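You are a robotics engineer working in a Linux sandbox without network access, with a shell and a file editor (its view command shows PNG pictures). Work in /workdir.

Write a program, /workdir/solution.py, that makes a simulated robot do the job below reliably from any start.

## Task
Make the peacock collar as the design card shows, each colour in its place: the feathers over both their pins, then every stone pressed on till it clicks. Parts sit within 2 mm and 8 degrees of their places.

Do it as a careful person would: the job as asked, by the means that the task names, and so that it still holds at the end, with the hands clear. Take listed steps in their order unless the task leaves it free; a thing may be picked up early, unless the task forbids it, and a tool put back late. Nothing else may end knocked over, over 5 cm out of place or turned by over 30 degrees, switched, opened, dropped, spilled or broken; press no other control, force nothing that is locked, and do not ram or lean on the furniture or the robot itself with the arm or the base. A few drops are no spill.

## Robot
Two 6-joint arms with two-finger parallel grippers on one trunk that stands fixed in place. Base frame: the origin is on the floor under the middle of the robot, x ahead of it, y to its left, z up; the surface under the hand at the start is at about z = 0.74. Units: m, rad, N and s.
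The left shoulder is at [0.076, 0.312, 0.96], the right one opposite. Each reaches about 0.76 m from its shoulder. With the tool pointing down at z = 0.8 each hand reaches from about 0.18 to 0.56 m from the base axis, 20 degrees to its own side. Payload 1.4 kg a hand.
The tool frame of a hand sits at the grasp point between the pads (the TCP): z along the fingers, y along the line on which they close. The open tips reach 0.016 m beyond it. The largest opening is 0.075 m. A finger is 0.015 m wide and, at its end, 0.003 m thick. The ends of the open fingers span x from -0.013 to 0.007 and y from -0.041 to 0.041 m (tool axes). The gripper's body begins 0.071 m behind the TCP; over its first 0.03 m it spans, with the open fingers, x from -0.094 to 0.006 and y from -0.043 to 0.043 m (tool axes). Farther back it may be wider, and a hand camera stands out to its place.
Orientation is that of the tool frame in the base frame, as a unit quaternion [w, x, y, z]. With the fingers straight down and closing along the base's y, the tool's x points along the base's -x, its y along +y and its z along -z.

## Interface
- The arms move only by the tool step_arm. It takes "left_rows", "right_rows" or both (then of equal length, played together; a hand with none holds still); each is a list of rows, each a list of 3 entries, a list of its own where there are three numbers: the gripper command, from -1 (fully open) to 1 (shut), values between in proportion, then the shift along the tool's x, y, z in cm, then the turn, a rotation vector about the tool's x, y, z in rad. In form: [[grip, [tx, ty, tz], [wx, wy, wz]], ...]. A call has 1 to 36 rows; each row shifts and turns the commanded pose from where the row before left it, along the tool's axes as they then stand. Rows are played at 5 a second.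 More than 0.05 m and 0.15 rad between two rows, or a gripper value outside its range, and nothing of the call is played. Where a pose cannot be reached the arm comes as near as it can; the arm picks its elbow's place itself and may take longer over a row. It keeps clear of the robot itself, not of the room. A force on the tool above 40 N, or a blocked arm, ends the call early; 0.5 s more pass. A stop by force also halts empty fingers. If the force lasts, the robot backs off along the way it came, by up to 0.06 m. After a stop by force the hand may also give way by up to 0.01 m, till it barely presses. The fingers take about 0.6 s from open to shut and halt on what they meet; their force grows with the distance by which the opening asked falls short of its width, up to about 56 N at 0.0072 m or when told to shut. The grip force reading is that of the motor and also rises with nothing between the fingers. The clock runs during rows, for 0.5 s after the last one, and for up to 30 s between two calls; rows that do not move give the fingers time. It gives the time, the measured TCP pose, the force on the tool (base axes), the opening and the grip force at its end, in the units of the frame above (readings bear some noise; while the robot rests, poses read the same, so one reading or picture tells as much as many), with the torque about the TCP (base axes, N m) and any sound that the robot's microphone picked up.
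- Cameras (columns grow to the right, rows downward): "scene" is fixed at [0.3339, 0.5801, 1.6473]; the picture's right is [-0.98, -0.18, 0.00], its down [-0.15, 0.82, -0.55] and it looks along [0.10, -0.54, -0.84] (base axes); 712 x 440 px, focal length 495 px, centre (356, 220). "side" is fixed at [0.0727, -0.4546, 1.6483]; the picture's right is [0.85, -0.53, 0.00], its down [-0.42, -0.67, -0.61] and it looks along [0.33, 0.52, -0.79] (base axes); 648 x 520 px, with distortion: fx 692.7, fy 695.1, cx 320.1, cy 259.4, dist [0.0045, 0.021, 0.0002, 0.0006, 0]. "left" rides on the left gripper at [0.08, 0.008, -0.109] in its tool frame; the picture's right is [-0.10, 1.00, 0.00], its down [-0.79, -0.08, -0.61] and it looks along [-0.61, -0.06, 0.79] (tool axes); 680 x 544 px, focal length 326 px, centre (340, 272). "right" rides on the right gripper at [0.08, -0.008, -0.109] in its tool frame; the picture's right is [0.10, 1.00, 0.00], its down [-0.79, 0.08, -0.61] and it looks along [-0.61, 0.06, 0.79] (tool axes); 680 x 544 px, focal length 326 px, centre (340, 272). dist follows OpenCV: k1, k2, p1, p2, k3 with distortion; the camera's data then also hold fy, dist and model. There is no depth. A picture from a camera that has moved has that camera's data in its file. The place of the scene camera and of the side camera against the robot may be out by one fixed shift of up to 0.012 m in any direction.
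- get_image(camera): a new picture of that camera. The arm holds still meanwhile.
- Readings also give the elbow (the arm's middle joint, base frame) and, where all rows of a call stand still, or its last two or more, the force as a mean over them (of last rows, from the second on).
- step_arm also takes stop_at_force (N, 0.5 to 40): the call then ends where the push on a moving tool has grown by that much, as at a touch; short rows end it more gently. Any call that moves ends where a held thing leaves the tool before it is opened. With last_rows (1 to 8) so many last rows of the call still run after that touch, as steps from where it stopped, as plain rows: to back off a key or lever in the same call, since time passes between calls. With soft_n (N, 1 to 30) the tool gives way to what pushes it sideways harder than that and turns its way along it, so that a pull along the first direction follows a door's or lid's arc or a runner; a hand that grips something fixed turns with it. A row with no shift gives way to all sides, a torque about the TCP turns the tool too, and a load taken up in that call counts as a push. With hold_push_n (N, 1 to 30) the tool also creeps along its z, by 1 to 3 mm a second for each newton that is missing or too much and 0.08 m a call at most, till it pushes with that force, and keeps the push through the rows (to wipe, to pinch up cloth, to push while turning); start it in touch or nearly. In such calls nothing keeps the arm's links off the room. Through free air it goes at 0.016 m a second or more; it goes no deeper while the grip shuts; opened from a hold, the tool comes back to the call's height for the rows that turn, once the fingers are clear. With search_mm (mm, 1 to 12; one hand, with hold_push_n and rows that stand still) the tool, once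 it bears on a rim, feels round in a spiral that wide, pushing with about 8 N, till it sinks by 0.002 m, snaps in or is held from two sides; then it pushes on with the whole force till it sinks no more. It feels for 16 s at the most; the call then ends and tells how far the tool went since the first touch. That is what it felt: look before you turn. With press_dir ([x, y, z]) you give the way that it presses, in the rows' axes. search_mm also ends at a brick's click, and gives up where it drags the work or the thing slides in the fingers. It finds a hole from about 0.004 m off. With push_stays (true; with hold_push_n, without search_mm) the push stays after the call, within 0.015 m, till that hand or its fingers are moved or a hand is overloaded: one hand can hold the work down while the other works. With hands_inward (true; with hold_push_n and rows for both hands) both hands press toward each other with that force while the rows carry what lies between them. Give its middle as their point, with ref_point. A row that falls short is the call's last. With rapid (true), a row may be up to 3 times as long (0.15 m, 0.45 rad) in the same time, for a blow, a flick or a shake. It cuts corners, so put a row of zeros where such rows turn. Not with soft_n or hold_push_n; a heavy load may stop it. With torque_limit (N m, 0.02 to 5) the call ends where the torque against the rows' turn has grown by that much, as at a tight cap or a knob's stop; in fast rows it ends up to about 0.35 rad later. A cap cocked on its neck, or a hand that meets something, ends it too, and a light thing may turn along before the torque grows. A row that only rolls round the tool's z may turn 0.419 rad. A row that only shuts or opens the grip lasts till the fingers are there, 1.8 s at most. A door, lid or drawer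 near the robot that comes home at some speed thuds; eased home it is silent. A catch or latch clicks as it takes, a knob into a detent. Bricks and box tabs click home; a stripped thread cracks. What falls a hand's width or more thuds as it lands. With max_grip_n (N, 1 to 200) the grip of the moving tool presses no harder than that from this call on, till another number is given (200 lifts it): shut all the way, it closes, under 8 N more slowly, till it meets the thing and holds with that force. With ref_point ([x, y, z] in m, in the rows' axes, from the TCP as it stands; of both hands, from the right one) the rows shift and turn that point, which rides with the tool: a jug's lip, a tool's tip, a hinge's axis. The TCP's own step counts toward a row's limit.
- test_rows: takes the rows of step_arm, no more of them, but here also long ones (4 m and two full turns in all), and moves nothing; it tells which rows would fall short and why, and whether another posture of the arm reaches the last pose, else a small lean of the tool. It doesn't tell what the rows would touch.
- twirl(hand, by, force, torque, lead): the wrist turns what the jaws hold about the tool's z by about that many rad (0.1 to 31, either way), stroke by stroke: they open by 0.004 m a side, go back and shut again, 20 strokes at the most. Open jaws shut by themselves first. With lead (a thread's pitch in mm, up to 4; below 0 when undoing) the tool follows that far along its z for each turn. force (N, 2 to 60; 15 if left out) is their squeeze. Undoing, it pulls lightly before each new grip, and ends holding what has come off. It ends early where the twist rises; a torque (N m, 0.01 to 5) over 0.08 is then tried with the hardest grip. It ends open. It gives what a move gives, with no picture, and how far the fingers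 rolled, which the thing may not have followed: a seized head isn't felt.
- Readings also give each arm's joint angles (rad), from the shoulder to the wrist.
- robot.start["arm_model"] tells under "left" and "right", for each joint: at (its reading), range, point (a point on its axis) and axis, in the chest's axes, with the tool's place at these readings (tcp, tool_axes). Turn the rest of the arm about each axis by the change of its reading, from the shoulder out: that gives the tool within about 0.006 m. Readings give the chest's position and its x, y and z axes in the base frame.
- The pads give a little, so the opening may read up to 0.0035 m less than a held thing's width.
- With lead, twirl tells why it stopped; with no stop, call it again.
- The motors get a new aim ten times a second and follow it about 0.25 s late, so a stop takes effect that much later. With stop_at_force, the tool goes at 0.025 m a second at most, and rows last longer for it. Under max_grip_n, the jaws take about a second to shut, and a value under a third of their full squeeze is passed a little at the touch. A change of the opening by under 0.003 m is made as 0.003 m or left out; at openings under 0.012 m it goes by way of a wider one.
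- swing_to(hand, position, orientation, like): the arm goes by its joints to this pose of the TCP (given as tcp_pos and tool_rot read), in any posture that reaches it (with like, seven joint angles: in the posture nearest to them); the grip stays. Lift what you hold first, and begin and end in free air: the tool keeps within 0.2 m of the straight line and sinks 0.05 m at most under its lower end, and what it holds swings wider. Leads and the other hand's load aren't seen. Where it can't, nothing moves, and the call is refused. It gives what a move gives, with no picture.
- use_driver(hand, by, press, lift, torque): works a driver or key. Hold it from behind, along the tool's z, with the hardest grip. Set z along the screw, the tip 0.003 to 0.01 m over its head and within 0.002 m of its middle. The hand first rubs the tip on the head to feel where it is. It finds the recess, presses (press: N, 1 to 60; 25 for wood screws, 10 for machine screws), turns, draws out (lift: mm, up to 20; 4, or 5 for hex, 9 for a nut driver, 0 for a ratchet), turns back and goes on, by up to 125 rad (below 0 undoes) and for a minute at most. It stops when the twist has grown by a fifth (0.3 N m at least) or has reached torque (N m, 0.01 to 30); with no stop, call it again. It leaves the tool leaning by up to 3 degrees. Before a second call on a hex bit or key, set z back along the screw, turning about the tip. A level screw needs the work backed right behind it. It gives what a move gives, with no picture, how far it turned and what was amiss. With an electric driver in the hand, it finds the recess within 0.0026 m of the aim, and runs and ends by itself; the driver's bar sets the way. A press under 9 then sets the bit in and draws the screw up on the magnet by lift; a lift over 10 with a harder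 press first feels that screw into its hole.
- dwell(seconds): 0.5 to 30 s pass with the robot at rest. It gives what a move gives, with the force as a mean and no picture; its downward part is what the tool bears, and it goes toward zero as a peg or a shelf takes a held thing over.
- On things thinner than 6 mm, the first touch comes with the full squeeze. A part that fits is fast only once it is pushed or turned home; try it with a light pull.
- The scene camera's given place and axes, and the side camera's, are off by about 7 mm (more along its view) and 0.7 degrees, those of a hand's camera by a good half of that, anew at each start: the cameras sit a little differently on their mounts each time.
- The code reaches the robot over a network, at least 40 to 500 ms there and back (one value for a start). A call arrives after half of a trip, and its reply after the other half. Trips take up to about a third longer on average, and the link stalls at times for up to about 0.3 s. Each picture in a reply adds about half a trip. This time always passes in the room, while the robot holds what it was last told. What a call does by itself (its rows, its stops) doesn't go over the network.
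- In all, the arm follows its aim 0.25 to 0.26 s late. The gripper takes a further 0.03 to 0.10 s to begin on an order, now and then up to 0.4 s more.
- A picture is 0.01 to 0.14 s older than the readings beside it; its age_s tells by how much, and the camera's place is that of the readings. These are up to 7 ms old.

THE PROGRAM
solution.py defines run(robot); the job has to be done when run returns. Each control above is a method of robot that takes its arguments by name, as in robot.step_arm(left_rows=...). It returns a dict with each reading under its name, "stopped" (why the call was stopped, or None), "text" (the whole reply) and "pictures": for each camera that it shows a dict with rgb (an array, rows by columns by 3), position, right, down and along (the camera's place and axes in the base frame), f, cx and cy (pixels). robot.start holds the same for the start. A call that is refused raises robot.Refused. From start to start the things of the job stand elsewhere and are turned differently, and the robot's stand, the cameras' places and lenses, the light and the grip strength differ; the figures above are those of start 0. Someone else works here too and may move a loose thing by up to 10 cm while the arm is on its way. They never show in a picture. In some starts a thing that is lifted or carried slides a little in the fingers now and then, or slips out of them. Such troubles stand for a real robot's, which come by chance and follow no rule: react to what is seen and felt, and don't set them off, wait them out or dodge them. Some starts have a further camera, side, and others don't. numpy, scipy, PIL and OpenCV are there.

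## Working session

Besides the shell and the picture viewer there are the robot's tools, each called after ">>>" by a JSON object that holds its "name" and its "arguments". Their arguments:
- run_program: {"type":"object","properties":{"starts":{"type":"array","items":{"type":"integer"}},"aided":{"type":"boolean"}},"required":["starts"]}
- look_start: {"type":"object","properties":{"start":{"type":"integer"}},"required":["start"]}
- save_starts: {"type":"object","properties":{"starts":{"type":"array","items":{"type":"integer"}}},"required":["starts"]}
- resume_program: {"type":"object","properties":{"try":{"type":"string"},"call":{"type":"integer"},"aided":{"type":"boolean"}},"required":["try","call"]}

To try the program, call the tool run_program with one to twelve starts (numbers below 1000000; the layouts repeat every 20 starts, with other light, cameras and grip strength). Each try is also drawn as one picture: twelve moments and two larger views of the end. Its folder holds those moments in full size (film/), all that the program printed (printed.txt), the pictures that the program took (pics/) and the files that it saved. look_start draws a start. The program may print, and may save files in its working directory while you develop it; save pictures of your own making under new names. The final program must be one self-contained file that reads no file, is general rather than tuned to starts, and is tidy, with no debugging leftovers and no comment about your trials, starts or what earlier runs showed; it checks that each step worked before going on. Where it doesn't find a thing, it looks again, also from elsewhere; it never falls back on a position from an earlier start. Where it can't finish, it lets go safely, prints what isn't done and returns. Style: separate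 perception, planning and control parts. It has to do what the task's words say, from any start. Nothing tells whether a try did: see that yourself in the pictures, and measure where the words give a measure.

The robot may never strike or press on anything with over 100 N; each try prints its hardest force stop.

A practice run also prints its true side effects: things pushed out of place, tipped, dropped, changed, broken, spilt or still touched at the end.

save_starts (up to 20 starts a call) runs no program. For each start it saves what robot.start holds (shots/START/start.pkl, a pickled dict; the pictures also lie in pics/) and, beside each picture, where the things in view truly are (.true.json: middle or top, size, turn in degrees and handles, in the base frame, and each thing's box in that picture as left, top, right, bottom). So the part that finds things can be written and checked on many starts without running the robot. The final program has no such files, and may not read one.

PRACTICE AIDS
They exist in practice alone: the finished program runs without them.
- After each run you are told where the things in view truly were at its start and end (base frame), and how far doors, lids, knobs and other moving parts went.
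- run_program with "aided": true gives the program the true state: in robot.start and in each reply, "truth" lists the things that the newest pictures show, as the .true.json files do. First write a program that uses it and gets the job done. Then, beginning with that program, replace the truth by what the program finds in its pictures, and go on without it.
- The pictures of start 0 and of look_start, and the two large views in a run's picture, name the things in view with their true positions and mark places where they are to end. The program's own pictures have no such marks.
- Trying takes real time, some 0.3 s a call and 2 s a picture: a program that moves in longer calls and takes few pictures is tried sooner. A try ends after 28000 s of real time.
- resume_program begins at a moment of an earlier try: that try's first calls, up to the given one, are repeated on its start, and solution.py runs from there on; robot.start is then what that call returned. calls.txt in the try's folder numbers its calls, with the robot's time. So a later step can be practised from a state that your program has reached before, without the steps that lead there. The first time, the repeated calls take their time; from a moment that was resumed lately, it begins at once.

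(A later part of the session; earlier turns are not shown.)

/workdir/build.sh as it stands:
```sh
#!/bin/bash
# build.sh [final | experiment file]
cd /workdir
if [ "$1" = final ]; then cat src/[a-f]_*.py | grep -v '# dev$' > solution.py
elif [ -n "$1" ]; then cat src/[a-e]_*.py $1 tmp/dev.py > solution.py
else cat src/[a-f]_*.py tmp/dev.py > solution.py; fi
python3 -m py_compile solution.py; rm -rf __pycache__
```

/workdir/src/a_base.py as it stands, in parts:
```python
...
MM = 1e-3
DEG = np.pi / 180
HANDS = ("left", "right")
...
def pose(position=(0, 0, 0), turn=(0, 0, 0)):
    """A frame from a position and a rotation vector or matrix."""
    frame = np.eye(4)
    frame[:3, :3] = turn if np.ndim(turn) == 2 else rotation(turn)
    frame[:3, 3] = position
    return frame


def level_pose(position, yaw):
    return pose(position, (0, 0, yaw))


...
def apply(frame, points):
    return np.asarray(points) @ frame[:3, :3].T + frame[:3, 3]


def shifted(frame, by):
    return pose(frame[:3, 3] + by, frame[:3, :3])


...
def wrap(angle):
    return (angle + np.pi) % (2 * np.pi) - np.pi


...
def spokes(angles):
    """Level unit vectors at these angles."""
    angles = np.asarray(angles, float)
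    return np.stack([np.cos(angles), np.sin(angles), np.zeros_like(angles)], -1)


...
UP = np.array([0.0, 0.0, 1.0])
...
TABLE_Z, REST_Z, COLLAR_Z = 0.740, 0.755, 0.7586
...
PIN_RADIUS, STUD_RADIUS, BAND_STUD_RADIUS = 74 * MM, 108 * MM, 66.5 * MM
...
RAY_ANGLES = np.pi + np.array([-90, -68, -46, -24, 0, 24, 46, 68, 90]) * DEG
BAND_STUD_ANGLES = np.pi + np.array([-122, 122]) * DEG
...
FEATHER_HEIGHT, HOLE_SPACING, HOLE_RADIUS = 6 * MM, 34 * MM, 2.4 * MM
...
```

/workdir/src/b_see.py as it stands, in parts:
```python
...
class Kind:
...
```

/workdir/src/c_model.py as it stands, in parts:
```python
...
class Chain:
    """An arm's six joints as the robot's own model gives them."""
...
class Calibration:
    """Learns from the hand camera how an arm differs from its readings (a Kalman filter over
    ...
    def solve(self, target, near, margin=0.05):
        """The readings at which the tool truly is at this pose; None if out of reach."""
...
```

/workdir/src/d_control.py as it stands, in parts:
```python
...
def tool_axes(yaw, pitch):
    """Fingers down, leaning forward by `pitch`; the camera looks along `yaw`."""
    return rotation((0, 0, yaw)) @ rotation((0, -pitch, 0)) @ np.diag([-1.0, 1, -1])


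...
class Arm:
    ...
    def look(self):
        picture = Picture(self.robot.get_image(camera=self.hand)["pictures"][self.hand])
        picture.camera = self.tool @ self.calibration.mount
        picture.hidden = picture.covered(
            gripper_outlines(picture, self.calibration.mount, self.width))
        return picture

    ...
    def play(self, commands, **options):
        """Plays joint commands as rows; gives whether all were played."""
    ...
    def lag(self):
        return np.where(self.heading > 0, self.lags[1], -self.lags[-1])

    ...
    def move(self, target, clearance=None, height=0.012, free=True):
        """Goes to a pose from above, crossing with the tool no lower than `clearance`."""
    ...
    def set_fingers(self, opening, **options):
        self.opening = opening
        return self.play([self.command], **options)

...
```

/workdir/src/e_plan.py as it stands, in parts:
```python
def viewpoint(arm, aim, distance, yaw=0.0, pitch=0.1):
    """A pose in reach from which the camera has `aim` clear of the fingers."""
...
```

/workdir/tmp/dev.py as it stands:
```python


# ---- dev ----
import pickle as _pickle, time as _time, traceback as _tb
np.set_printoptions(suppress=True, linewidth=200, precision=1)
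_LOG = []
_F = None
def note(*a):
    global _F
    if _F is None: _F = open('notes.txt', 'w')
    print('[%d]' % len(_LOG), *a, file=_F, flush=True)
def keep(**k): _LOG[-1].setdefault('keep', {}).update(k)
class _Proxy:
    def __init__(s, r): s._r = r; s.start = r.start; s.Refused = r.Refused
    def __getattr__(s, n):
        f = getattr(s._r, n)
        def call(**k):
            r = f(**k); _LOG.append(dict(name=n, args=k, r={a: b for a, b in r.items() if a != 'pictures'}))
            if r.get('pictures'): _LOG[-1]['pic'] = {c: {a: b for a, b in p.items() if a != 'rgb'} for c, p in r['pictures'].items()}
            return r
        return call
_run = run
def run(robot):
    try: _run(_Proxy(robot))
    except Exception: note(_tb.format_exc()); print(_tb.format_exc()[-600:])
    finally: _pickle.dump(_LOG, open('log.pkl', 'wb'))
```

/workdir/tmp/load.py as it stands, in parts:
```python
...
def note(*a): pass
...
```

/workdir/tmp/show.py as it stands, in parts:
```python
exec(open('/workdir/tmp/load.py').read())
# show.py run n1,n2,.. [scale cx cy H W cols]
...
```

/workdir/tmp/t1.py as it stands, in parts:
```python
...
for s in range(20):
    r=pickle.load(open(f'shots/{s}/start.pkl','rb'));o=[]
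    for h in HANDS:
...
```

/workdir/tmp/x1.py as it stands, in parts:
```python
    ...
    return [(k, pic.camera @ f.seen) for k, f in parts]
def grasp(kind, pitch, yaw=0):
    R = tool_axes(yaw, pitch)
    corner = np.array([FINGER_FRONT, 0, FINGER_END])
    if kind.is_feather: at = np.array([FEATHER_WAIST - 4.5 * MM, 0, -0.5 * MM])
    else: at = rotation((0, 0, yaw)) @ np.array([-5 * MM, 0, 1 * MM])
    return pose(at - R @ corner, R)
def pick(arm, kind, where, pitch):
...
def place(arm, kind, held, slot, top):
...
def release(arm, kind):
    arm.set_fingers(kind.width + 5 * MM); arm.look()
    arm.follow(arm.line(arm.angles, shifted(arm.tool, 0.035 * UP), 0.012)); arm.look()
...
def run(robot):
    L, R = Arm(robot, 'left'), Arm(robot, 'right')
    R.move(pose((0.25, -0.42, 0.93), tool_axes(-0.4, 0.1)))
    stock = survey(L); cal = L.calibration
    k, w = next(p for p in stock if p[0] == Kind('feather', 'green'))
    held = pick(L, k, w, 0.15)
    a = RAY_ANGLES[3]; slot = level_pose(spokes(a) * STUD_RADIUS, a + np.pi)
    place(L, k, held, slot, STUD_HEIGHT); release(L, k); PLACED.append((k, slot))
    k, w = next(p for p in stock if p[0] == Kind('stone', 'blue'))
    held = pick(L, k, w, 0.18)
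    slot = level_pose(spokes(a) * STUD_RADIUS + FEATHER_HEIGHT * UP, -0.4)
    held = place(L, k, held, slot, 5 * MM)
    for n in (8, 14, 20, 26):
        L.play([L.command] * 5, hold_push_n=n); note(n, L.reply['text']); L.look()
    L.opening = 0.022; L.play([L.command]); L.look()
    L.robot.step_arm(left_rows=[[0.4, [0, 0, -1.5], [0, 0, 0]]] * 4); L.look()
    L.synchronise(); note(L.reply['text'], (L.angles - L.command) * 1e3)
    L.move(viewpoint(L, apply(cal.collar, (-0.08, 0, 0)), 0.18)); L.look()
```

View /workdir/tmp/a.png

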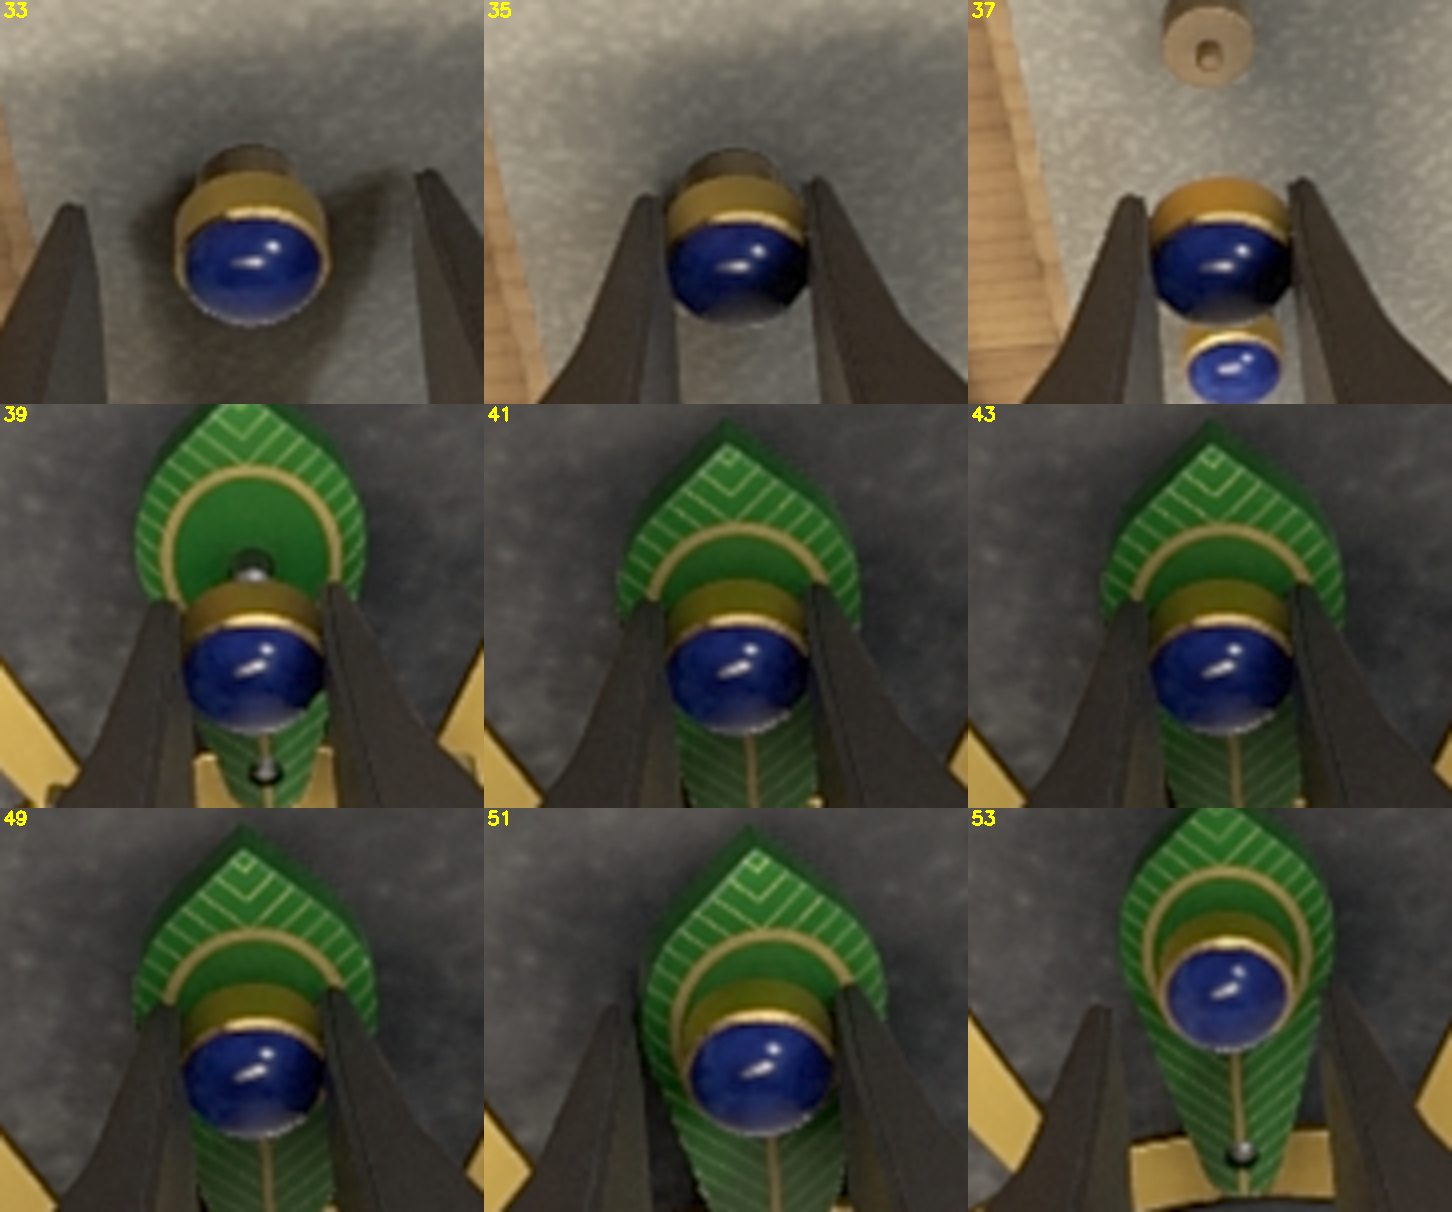

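```bash
cd /workdir && python3 - <<'E'
s=open('tmp/x1.py').read()
s=s.replace("def grasp(kind, pitch, yaw=0):","ZS=[3.0]\ndef grasp(kind, pitch, yaw=0):").replace("np.array([-5 * MM, 0, 1 * MM])","np.array([-5 * MM, 0, ZS[0] * MM])")
s=s[:s.index("    k, w = next(p for p in stock if p[0] == Kind('stone', 'blue'))")]
s+='''    def info(tag):
        r = L.reply
        note(tag, r['left_tcp_pos'], r['left_ft_force'], (L.command - L.angles) * 1e3, {k: v for k, v in r.items() if not k.startswith(('left', 'right', 'chest', 'truth', 'text', 'time', 'pict'))}, [t['centre'] for t in r.get('truth', []) if 'stone' in t['name'] and t['centre'][2] > 0.762])
    def press(depths):
        base = L.tool; q0 = L.angles; c0 = L.command.copy()
        for d in depths:
            q = L.solve(shifted(base, -d * MM * UP)) + L.lag()
            L.play([(L.command + q) / 2, q, q]); info('press %d' % d)
        L.look()
        L.play([q0]); info('eased')
    k, w = next(p for p in stock if p[0] == Kind('stone', 'blue'))
    held = pick(L, k, w, 0.1)
    slot = level_pose(spokes(a) * STUD_RADIUS + FEATHER_HEIGHT * UP, -0.4)
    held = place(L, k, held, slot, 5 * MM); info('placed')
    press((6, 12, 18, 24, 30, 36)); release(L, k); info('left')
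    ZS[0] = 1.5
    k, w = next(p for p in stock if p[0] == Kind('stone', 'teal'))
    held = pick(L, k, w, 0.1)
    slot = level_pose(spokes(BAND_STUD_ANGLES[0]) * BAND_STUD_RADIUS, -0.4)
    held = place(L, k, held, slot, 5 * MM); info('placed'); release(L, k); info('left')
    L.set_fingers(0)
    R = tool_axes(-0.4, 0.1); top = apply(cal.collar @ slot, (0, 0, 0.012))
    L.move(pose(top - R @ np.array([1.5, 0, 16]) * MM, R), free=False); info('on top'); L.look()
    press((6, 12, 18, 24, 30, 36))
    L.move(viewpoint(L, apply(cal.collar, (-0.03, 0, 0)), 0.18)); L.look(); info('end')
'''
open('tmp/x1.py','w').write(s)
E
./build.sh tmp/x1.py
```

```text
(no output)
```

>>> {"name": "run_program", "arguments": {"starts": [3], "aided": true}}

```text
start 3: the program ran to its end; ended at 105 s after 84 calls; force stops 0; side effects: none; picture: runs/010_start3/film.png
truly, at the start (base frame, m): large feather drop middle [0.283, -0.187, 0.758], turned -176.0 degrees; feather drop middle [0.44, 0.276, 0.758], turned 178.0 degrees; feather drop middle [0.433, -0.274, 0.758], turned -176.0 degrees; feather drop middle [0.443, 0.381, 0.758], turned 178.0 degrees; feather drop middle [0.426, -0.17, 0.758], turned -176.0 degrees; feather drop middle [0.439, 0.225, 0.758], turned 178.0 degrees; feather drop middle [0.436, -0.325, 0.758], turned -176.0 degrees; feather drop middle [0.442, 0.33, 0.758], turned 178.0 degrees; feather drop middle [0.429, -0.221, 0.758], turned -176.0 degrees; snap stone middle [0.344, 0.28, 0.76], turned 88.0 degrees; snap stone middle [0.288, 0.232, 0.76], turned 88.0 degrees; snap stone middle [0.337, -0.279, 0.76], turned 94.0 degrees; snap stone middle [0.29, 0.327, 0.76], turned 88.0 degrees; snap stone middle [0.285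, -0.332, 0.76], turned 94.0 degrees; snap stone middle [0.343, 0.23, 0.76], turned 88.0 degrees; snap stone middle [0.279, -0.238, 0.76], turned 94.0 degrees
truly, at the end (base frame, m): large feather drop middle [0.283, -0.187, 0.758], turned -176.0 degrees; feather drop middle [0.44, 0.276, 0.758], turned 178.0 degrees; feather drop middle [0.433, -0.274, 0.758], turned -176.0 degrees; feather drop middle [0.443, 0.38, 0.758], turned 178.0 degrees; feather drop middle [0.426, -0.17, 0.758], turned -176.0 degrees; feather drop middle [0.308, 0.074, 0.762], turned 157.0 degrees; feather drop middle [0.436, -0.325, 0.758], turned -176.0 degrees; feather drop middle [0.442, 0.329, 0.758], turned 178.0 degrees; feather drop middle [0.429, -0.221, 0.758], turned -176.0 degrees; snap stone middle [0.344, 0.28, 0.76], turned 89.0 degrees; snap stone middle [0.299, 0.078, 0.771], turned 66.0 degrees; snap stone middle [0.337, -0.279, 0.76], turned 94.0 degrees; snap stone middle [0.29, 0.326, 0.76], turned 89.0 degrees; snap stone middle [0.285, -0.332, 0.76], turned 94.0 degrees; snap stone middle [0.342, 0.23, 0.76], turned 89.0 degrees; snap stone middle [0.279, -0.238, 0.76], turned 94.0 degrees
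```

```bash
cd /workdir && tail -n +33 runs/010_start3/notes.txt | grep -v '^right\|^chest\|^left joints\|^left_elbow\|^time_s'
```

```text
[19] gripped (np.float64(1.0), 92, array([0.2, 0.1, 0.2, 0.1, 0.1, 0.1]))
[21] lifted (np.float64(1.0), 92, array([0.2, 0.1, 0.2, 0.1, 0.1, 0.1]))
[22]   move left dq [ 1.9  0.3  0.8  2.5 -0.1 -0.2] dx [-1.1  0.2 -0.2] lag [  3.   13.7   7.3 -10.    6.6   6.3]
[23]    slid [ 0.2 -0.  -0.1 -0.1 -0.1  0. ] 0.99 91
[23] hover 0.95 189 innov [-0.3 -1.9  2.  -0.4  0.  -0. ] 
     PART-SLOT [-1.5  1.5 16.9  0.3  0.2 -0.1] F [0.4, 1.5, -0.4]
[24]   move left dq [ 0.2 -4.9  1.9  6.1  0.6 -4.3] dx [-0.9  1.1  1.2] lag [  3.   13.7   7.3 -10.    6.6   6.3]
[24] 
[25]    slid [ 0.  -0.  -0.  -0.1 -0.4  0. ] 1.0 92
[25] down 0.94 156 innov [-0.9 -0.1  0.5 -0.1  0.1  0. ] 
     PART-SLOT [-0.5  0.   0.4 -0.1 -0.3 -0.3] F [-0.2, 0.0, 5.8]
[30]   move left dq [ 2.2  1.1  2.9  0.7  1.4 -0.6] dx [-1.6  0.1 -0.7] lag [  2.4  13.4   6.6 -10.2   6.3   6.5]
[31] blue stone 1.0 57 [341.7 235.9 753.9   0.2  -0.4   3.2]
[31] blue stone 0.98 56 [285.  237.3 755.5   0.1  -0.5  -2.4]
[31] orange stone 0.95 54 [288.3 333.3 754.8   0.6  -0.7  -7.6]
[31] orange stone 0.77 44 [344.8 332.5 753.8   0.2  -0.4   6.6]
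[32]   move left dq [4.  1.2 2.5 0.8 3.8 2.2] dx [-1.5 -0.  -0.6] lag [  1.8  13.1   6.  -10.4   5.3   5.9]
[33] before grip 0.93 53 [ 2.3  0.1 -0.4 -0.2 -0.4 -2.1] [ 0.7  0.2 -0.9  0.  -0.2 -2.2]
[34] width 0.0152 60.2
[35] gripped (np.float64(0.92), 34, array([ 1.9,  0. ,  0.3,  1. , -1.2, -0. ]))
[37] lifted (np.float64(0.78), 29, array([ 2.5,  0.1,  0.1,  1.3, -3.5, -0. ]))
[38]   move left dq [-1.  -0.4  2.4 -2.4 -3.6 -0.3] dx [-0.4 -0.  -0.3] lag [ 2.1 13.2  5.4 -9.8  6.2  6. ]
[39]    slid [-0.8 -0.2  0.6 -2.1  2.3 -0.2] 1.0 35
[39] hover 0.97 234 innov [-1.  -0.7  1.  -0.2  0.1 -0. ] 
     PART-SLOT [-0.5  0.4 12.4 -2.   2.3 -0.1] F [0.9, -0.4, 0.4]
[40]   move left dq [ 3.3 -5.3 -1.9  6.4  1.9  3. ] dx [-0.4 -0.8  2.1] lag [ 2.1 13.2  5.4 -9.8  6.2  6. ]
[40] 
[41]    slid [ 0.3 -0.  -0.3 -0.3 -0.2 -0.1] 0.91 32
[41] down 0.96 220 innov [-1.5 -0.7  0.5 -0.1  0.1  0.1] 
     PART-SLOT [ 0.9 -0.1  0.9 -0.3 -0.3 -0.3] F [0.9, 0.0, 7.7]
[41] placed [0.2946, 0.0748, 0.7846] [0.9, 0.0, 7.7] [ -1.2  18.6   7.3 -16.2   4.3   3. ] {'stopped': None} [[0.299, 0.078, 0.772]]
[42] press 6 [0.2946, 0.0748, 0.7844] [0.2, 0.4, 7.7] [  2.1  28.   11.3 -30.6   6.2   6. ] {'stopped': None} [[0.299, 0.078, 0.772]]
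[43] press 12 [0.2943, 0.0748, 0.7843] [0.2, 1.0, 9.2] [  2.1  41.2  16.8 -50.1   6.2   6. ] {'stopped': None} [[0.3, 0.078, 0.772]]
[44] press 18 [0.2943, 0.0747, 0.7839] [-0.3, 1.0, 13.5] [  2.1  54.7  21.6 -68.6   6.2   4. ] {'stopped': None} [[0.3, 0.078, 0.772]]
[45] press 24 [0.294, 0.0748, 0.7826] [-1.7, 1.4, 15.9] [  2.1  67.6  26.  -86.8   6.2   4. ] {'stopped': None, 'heard': 'snap'} [[0.299, 0.079, 0.771]]
[46] press 30 [0.294, 0.0749, 0.7822] [-2.0, 1.4, 21.9] [   2.1   83.8   29.8 -104.8    6.2    4. ] {'stopped': None} [[0.299, 0.079, 0.771]]
[47] press 36 [0.2941, 0.0749, 0.7819] [-1.7, 3.8, 25.4] [   2.1   98.4   31.  -124.6    6.2    4. ] {'stopped': None} [[0.299, 0.079, 0.771]]
[49] eased [0.2936, 0.0753, 0.7845] [1.2, -1.0, -1.4] [ 2. -2.  1. -4.  2.  0.] {'stopped': None} [[0.299, 0.079, 0.771]]
[53] left [0.293, 0.0749, 0.819] [-0.4, 0.5, -0.7] [  0.1 -12.7 -14.3  11.7   4.2   0. ] {'stopped': None} [[0.299, 0.079, 0.771]]
[54]   move left dq [-2.6 -2.7  3.4  0.4 -2.2 -0. ] dx [-1.1  0.   0.1] lag [ 2.7 13.9  4.5 -9.9  6.8  6. ]
[55] green stone 1.0 57 [337.7 289.2 757.4   0.4   0.1  -7.8]
[55] teal stone 1.0 57 [316.  382.9 757.1   0.1   0.3   7. ]
[55] orange stone 0.93 53 [341.3 332.2 754.7   0.2  -0.3  -6.7]
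[55] orange stone 0.82 47 [285.7 333.6 755.9  -0.3  -0.4   6.8]
[56]   move left dq [ 2.3 -0.4 -1.2  6.6  3.   2.9] dx [-0.9 -0.5  0.5] lag [  2.2  14.    4.8 -11.5   6.    5.3]
[57] before grip 0.95 54 [ 2.4  0.8 -1.2  0.4 -0.6  2.7] [ 1.4  0.3 -0.7  0.5 -0.3  2.7]
[58] width 0.0153 59.8
[59] gripped (np.float64(0.92), 34, array([ 2.8,  0.1,  0.2,  1.6, -1.4,  0. ]))
[61] lifted (np.float64(1.0), 36, array([ 4.1,  0.1, -1.1,  2.2, -3.3, -0.4]))
[62]   move left dq [ 2.2 -5.8  7.7 -5.9 -1.5 -0.5] dx [-0.7 -0.9  0.6] lag [  1.6  15.5   3.6 -10.1   6.4   5.5]
[63]    slid [-0.2 -0.4 -0.3 -3.2  2.8 -0.2] 0.83 30
[63] hover 0.99 245 innov [-2.5  0.7 -1.5  0.1  0.4  0.1] 
     PART-SLOT [ 2.3 -1.3 15.1 -3.2  2.2 -0.5] F [0.4, -0.2, 1.2]
[64]   move left dq [ -0.5 -10.1   2.8  11.4  -4.4  -1.2] dx [-1.9  0.5  3.8] lag [  1.6  15.5   3.6 -10.1   6.4   5.5]
[64] 
[65]    slid [-0.  -0.2  0.2 -1.3 -0.8 -0.1] 0.97 36
[65] down 0.96 214 innov [-1.8  0.3 -1.3  0.1  0.2  0.1] 
     PART-SLOT [-2.  -0.5  3.3 -1.6 -0.6 -0.2] F [-1.0, 0.5, 2.5]
[66]   move left dq [  0.1   1.8 -11.7   6.1  -3.6  -1.1] dx [ 1.7 -1.6  1.7] lag [  1.6  15.5   3.6 -10.1   6.4   5.5]
[66] 
[67]    slid [ 0.5 -0.1 -0.3 -0.5 -1.1  0. ] 0.84 31
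[67] down 0.96 187 innov [-0.5 -0.7 -0.3 -0.1  0.   0.4] 
     PART-SLOT [ 1.6 -0.7 -0.3 -0.8 -1.1 -0.4] F [-0.6, -0.2, 2.4]
[67] placed [0.4278, 0.089, 0.7774] [-0.6, -0.2, 2.4] [  1.5  13.7  15.3 -16.2  10.    6.6] {'stopped': None} [[0.299, 0.078, 0.771]]
[71] left [0.4263, 0.0893, 0.811] [0.2, 1.7, -0.6] [  1.6 -12.5 -18.9  16.2   6.4   0.5] {'stopped': None} [[0.299, 0.078, 0.771]]
[73]   move left dq [ 0.2 -2.4 -0.1  0.2  1.6  1.1] dx [ 0.4 -0.1  1. ] lag [  1.6  15.5   3.6 -10.1   6.4   5.5]
[73] on top [0.4315, 0.0886, 0.7882] [0.2, 0.0, 2.1] [  1.4  17.8   3.7 -10.3   4.8   4.4] {'stopped': None} [[0.299, 0.078, 0.771]]
[75] press 6 [0.4317, 0.0888, 0.788] [0.7, 0.6, 3.1] [  1.6  26.   10.3 -27.3   6.4   5.5] {'stopped': None} [[0.299, 0.078, 0.771]]
[76] press 12 [0.4318, 0.0887, 0.7875] [-0.6, 0.6, 7.1] [  1.6  36.9  14.4 -42.2   6.4   5.5] {'stopped': None} [[0.299, 0.078, 0.771]]
[77] press 18 [0.4319, 0.0884, 0.7871] [-0.5, 0.7, 8.0] [  0.6  46.1  19.8 -57.9   6.4   5.5] {'stopped': None} [[0.299, 0.078, 0.771]]
[78] press 24 [0.4319, 0.0884, 0.7866] [-1.8, 1.1, 10.6] [  1.6  57.6  24.7 -70.4   6.4   5.5] {'stopped': None} [[0.299, 0.078, 0.771]]
[79] press 30 [0.4317, 0.089, 0.7855] [-2.1, 1.7, 12.6] [  1.6  69.5  24.  -81.6   6.4   5.5] {'stopped': None, 'heard': 'snap'} [[0.299, 0.078, 0.771]]
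[80] press 36 [0.4316, 0.0889, 0.7851] [-3.4, 2.0, 15.5] [  0.6  79.7  27.7 -97.5   6.4   5.5] {'stopped': None} [[0.299, 0.078, 0.771]]
[82] eased [0.4316, 0.0886, 0.7876] [2.6, -1.5, 1.8] [ 0.  1. -5.  5.  2.  1.] {'stopped': None} [[0.299, 0.078, 0.771]]
[83]   move left dq [ 3.8  3.  -0.5  0.3  1.1 -0.7] dx [-1.1 -0.9 -1.1] lag [  1.2  14.7   3.7 -10.1   6.2   5.6]
[84] end [0.3903, 0.0278, 0.8279] [0.2, -1.1, 0.5] [ -2.2  12.5   4.1 -10.4   5.4   6.1] {'stopped': None} [[0.299, 0.078, 0.771]]
```

```bash
cd /workdir && cat > tmp/t2.py <<'E'
exec(open('/workdir/tmp/load.py').read())
for s in range(20):
    r=pickle.load(open(f'shots/{s}/start.pkl','rb'));T=json.load(open(f'shots/{s}/pics/000_scene.true.json'))['things']
    cal={h:Calibration(Chain(r,h),np.eye(4)) for h in HANDS}
    F=np.array([t['centre']+[t['yaw']] for t in T if t['name']=='feather drop'])
    if len(F)<8:
        for cam in('side','left','right'):
            T2=json.load(open(f'shots/{s}/pics/000_{cam}.true.json'))['things'];F=np.unique(np.r_[F,[t['centre']+[t['yaw']] for t in T2 if t['name']=='feather drop'] or np.zeros((0,4))],axis=0)
    F=F[np.argsort(F[:,1])];mid=(F[3]+F[4])/2;C=level_pose((mid[0]-0.033,mid[1]+.003,COLLAR_Z),0)
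    def least(h,P,yaw,lim):
        for p in np.arange(0.1,0.9,0.05):
            R=tool_axes(yaw,p);q=cal[h].solve(pose(P-R@np.array([7,0,16])*MM+(0,0,0.03),R),cal[h].chain.start)
            if q is not None and q[2]>lim: return round(p,2)
        return 9
    o=[]
    for lim in (0.7,):
      for h,sg in(('left',1),('right',-1)):
        o.append([least(h,np.r_[f[:2],0.755]-(0.016,0,0),wrap(f[3]*DEG+np.pi),lim) for f in (F[4:] if sg>0 else F[:4][::-1])])
        o.append([least(h,apply(C,spokes(a)*0.115),a+np.pi,lim) for a in (RAY_ANGLES[3::-1] if sg>0 else RAY_ANGLES[5:])])
        P=apply(C,spokes(BAND_STUD_ANGLES[sg<0])*0.0665);o.append(least(h,P,np.arctan2(P[1]-0.3*sg,P[0]-0.06),lim))
    print(s,(C[:2,3]*1e3).round(),str(o).replace('np.float64',''))
E
python3 tmp/t2.py | tr -d '()'
```

```text
Traceback (most recent call last):
  File "/workdir/tmp/t2.py", line 20, in <module>
    P=apply(C,spokes(BAND_STUD_ANGLES[sg<0])*0.0665);o.append(least(h,P,np.arctan2(P[1]-0.3*sg,P[0]-0.06),lim))
                                                                                   ~^^^
IndexError: index 1 is out of bounds for axis 0 with size 0
```

```bash
cd /workdir && sed -i 's/BAND_STUD_ANGLES\[sg<0\]/BAND_STUD_ANGLES[int(sg<0)]/' tmp/t2.py && python3 tmp/t2.py | tr -d '()'
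```

```text
0 [506.  36.] [[0.1, 0.1, 0.1, 0.1], [0.1, 0.1, 0.1, 0.1], 0.25, [0.1, 0.1, 0.1, 0.1], [0.1, 0.1, 0.1, 0.1], 0.4]
1 [491.  -7.] [[0.1, 0.1, 0.1, 0.1], [0.1, 0.1, 0.1, 0.1], 0.3, [0.1, 0.1, 0.1, 0.1], [0.1, 0.1, 0.1, 0.1], 0.25]
2 [517.   0.] [[0.1, 0.1, 0.1, 0.1], [0.1, 0.1, 0.1, 0.1], 0.35, [0.1, 0.1, 0.1, 0.1], [0.1, 0.1, 0.1, 0.1], 0.35]
3 [399.  30.] [[0.1, 0.1, 0.1, 0.1], [0.1, 0.1, 0.1, 0.1], 0.1, [0.1, 0.1, 0.1, 0.1], [0.1, 0.1, 0.1, 0.1], 0.1]
4 [434. -72.] [[0.1, 0.1, 0.1, 0.1], [0.1, 0.1, 0.1, 0.1], 0.25, [0.1, 0.1, 0.1, 0.1], [0.1, 0.1, 0.1, 0.1], 0.1]
5 [424. -62.] [[0.1, 0.1, 0.1, 0.1], [0.1, 0.1, 0.1, 0.1], 0.15, [0.1, 0.1, 0.1, 0.1], [0.1, 0.1, 0.1, 0.1], 0.1]
6 [426. -11.] [[0.1, 0.1, 0.1, 0.1], [0.1, 0.1, 0.1, 0.1], 0.1, [0.1, 0.1, 0.1, 0.1], [0.1, 0.1, 0.1, 0.1], 0.1]
7 [409.  92.] [[0.1, 0.1, 0.1, 0.1], [0.1, 0.1, 0.1, 0.1], 0.1, [0.1, 0.1, 0.1, 0.1], [0.1, 0.1, 0.1, 0.1], 0.2]
8 [ 420. -110.] [[0.1, 0.1, 0.1, 0.1], [0.1, 0.1, 0.1, 0.1], 0.3, [0.1, 0.1, 0.1, 0.1], [0.1, 0.1, 0.1, 0.1], 0.1]
9 [465. -68.] [[0.1, 0.1, 0.1, 0.1], [0.1, 0.1, 0.1, 0.1], 0.3, [0.1, 0.1, 0.1, 0.1], [0.1, 0.1, 0.1, 0.1], 0.1]
10 [414. -17.] [[0.1, 0.1, 0.1, 0.1], [0.1, 0.1, 0.1, 0.1], 0.1, [0.1, 0.1, 0.1, 0.1], [0.1, 0.1, 0.1, 0.1], 0.1]
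11 [474. -17.] [[0.1, 0.1, 0.1, 0.1], [0.1, 0.1, 0.1, 0.1], 0.25, [0.1, 0.1, 0.1, 0.1], [0.1, 0.1, 0.1, 0.1], 0.2]
12 [562. -46.] [[0.2, 0.15, 0.15, 0.1], [0.15, 0.15, 0.25, 0.6], 0.6, [0.35, 0.3, 0.35, 0.35], [0.1, 0.1, 0.1, 0.3], 0.45]
13 [450. -55.] [[0.1, 0.1, 0.1, 0.1], [0.1, 0.1, 0.1, 0.1], 0.25, [0.1, 0.1, 0.1, 0.1], [0.1, 0.1, 0.1, 0.1], 0.1]
14 [469. -12.] [[0.1, 0.1, 0.1, 0.1], [0.1, 0.1, 0.1, 0.1], 0.2, [0.1, 0.1, 0.1, 0.1], [0.1, 0.1, 0.1, 0.1], 0.15]
15 [503.   1.] [[0.1, 0.1, 0.1, 0.1], [0.1, 0.1, 0.1, 0.1], 0.3, [0.1, 0.1, 0.1, 0.1], [0.1, 0.1, 0.1, 0.1], 0.3]
16 [396.  38.] [[0.1, 0.1, 0.1, 0.1], [0.1, 0.1, 0.1, 0.1], 0.1, [0.1, 0.1, 0.1, 0.1], [0.1, 0.1, 0.1, 0.1], 0.1]
17 [458. -68.] [[0.1, 0.1, 0.1, 0.1], [0.1, 0.1, 0.1, 0.1], 0.3, [0.1, 0.1, 0.1, 0.1], [0.1, 0.1, 0.1, 0.1], 0.1]
18 [394. -21.] [[0.1, 0.1, 0.1, 0.1], [0.1, 0.1, 0.1, 0.1], 0.1, [0.1, 0.1, 0.1, 0.1], [0.1, 0.1, 0.1, 0.1], 0.1]
19 [493. -19.] [[0.1, 0.1, 0.1, 0.1], [0.1, 0.1, 0.1, 0.1], 0.3, [0.1, 0.1, 0.1, 0.1], [0.1, 0.1, 0.1, 0.1], 0.25]
```

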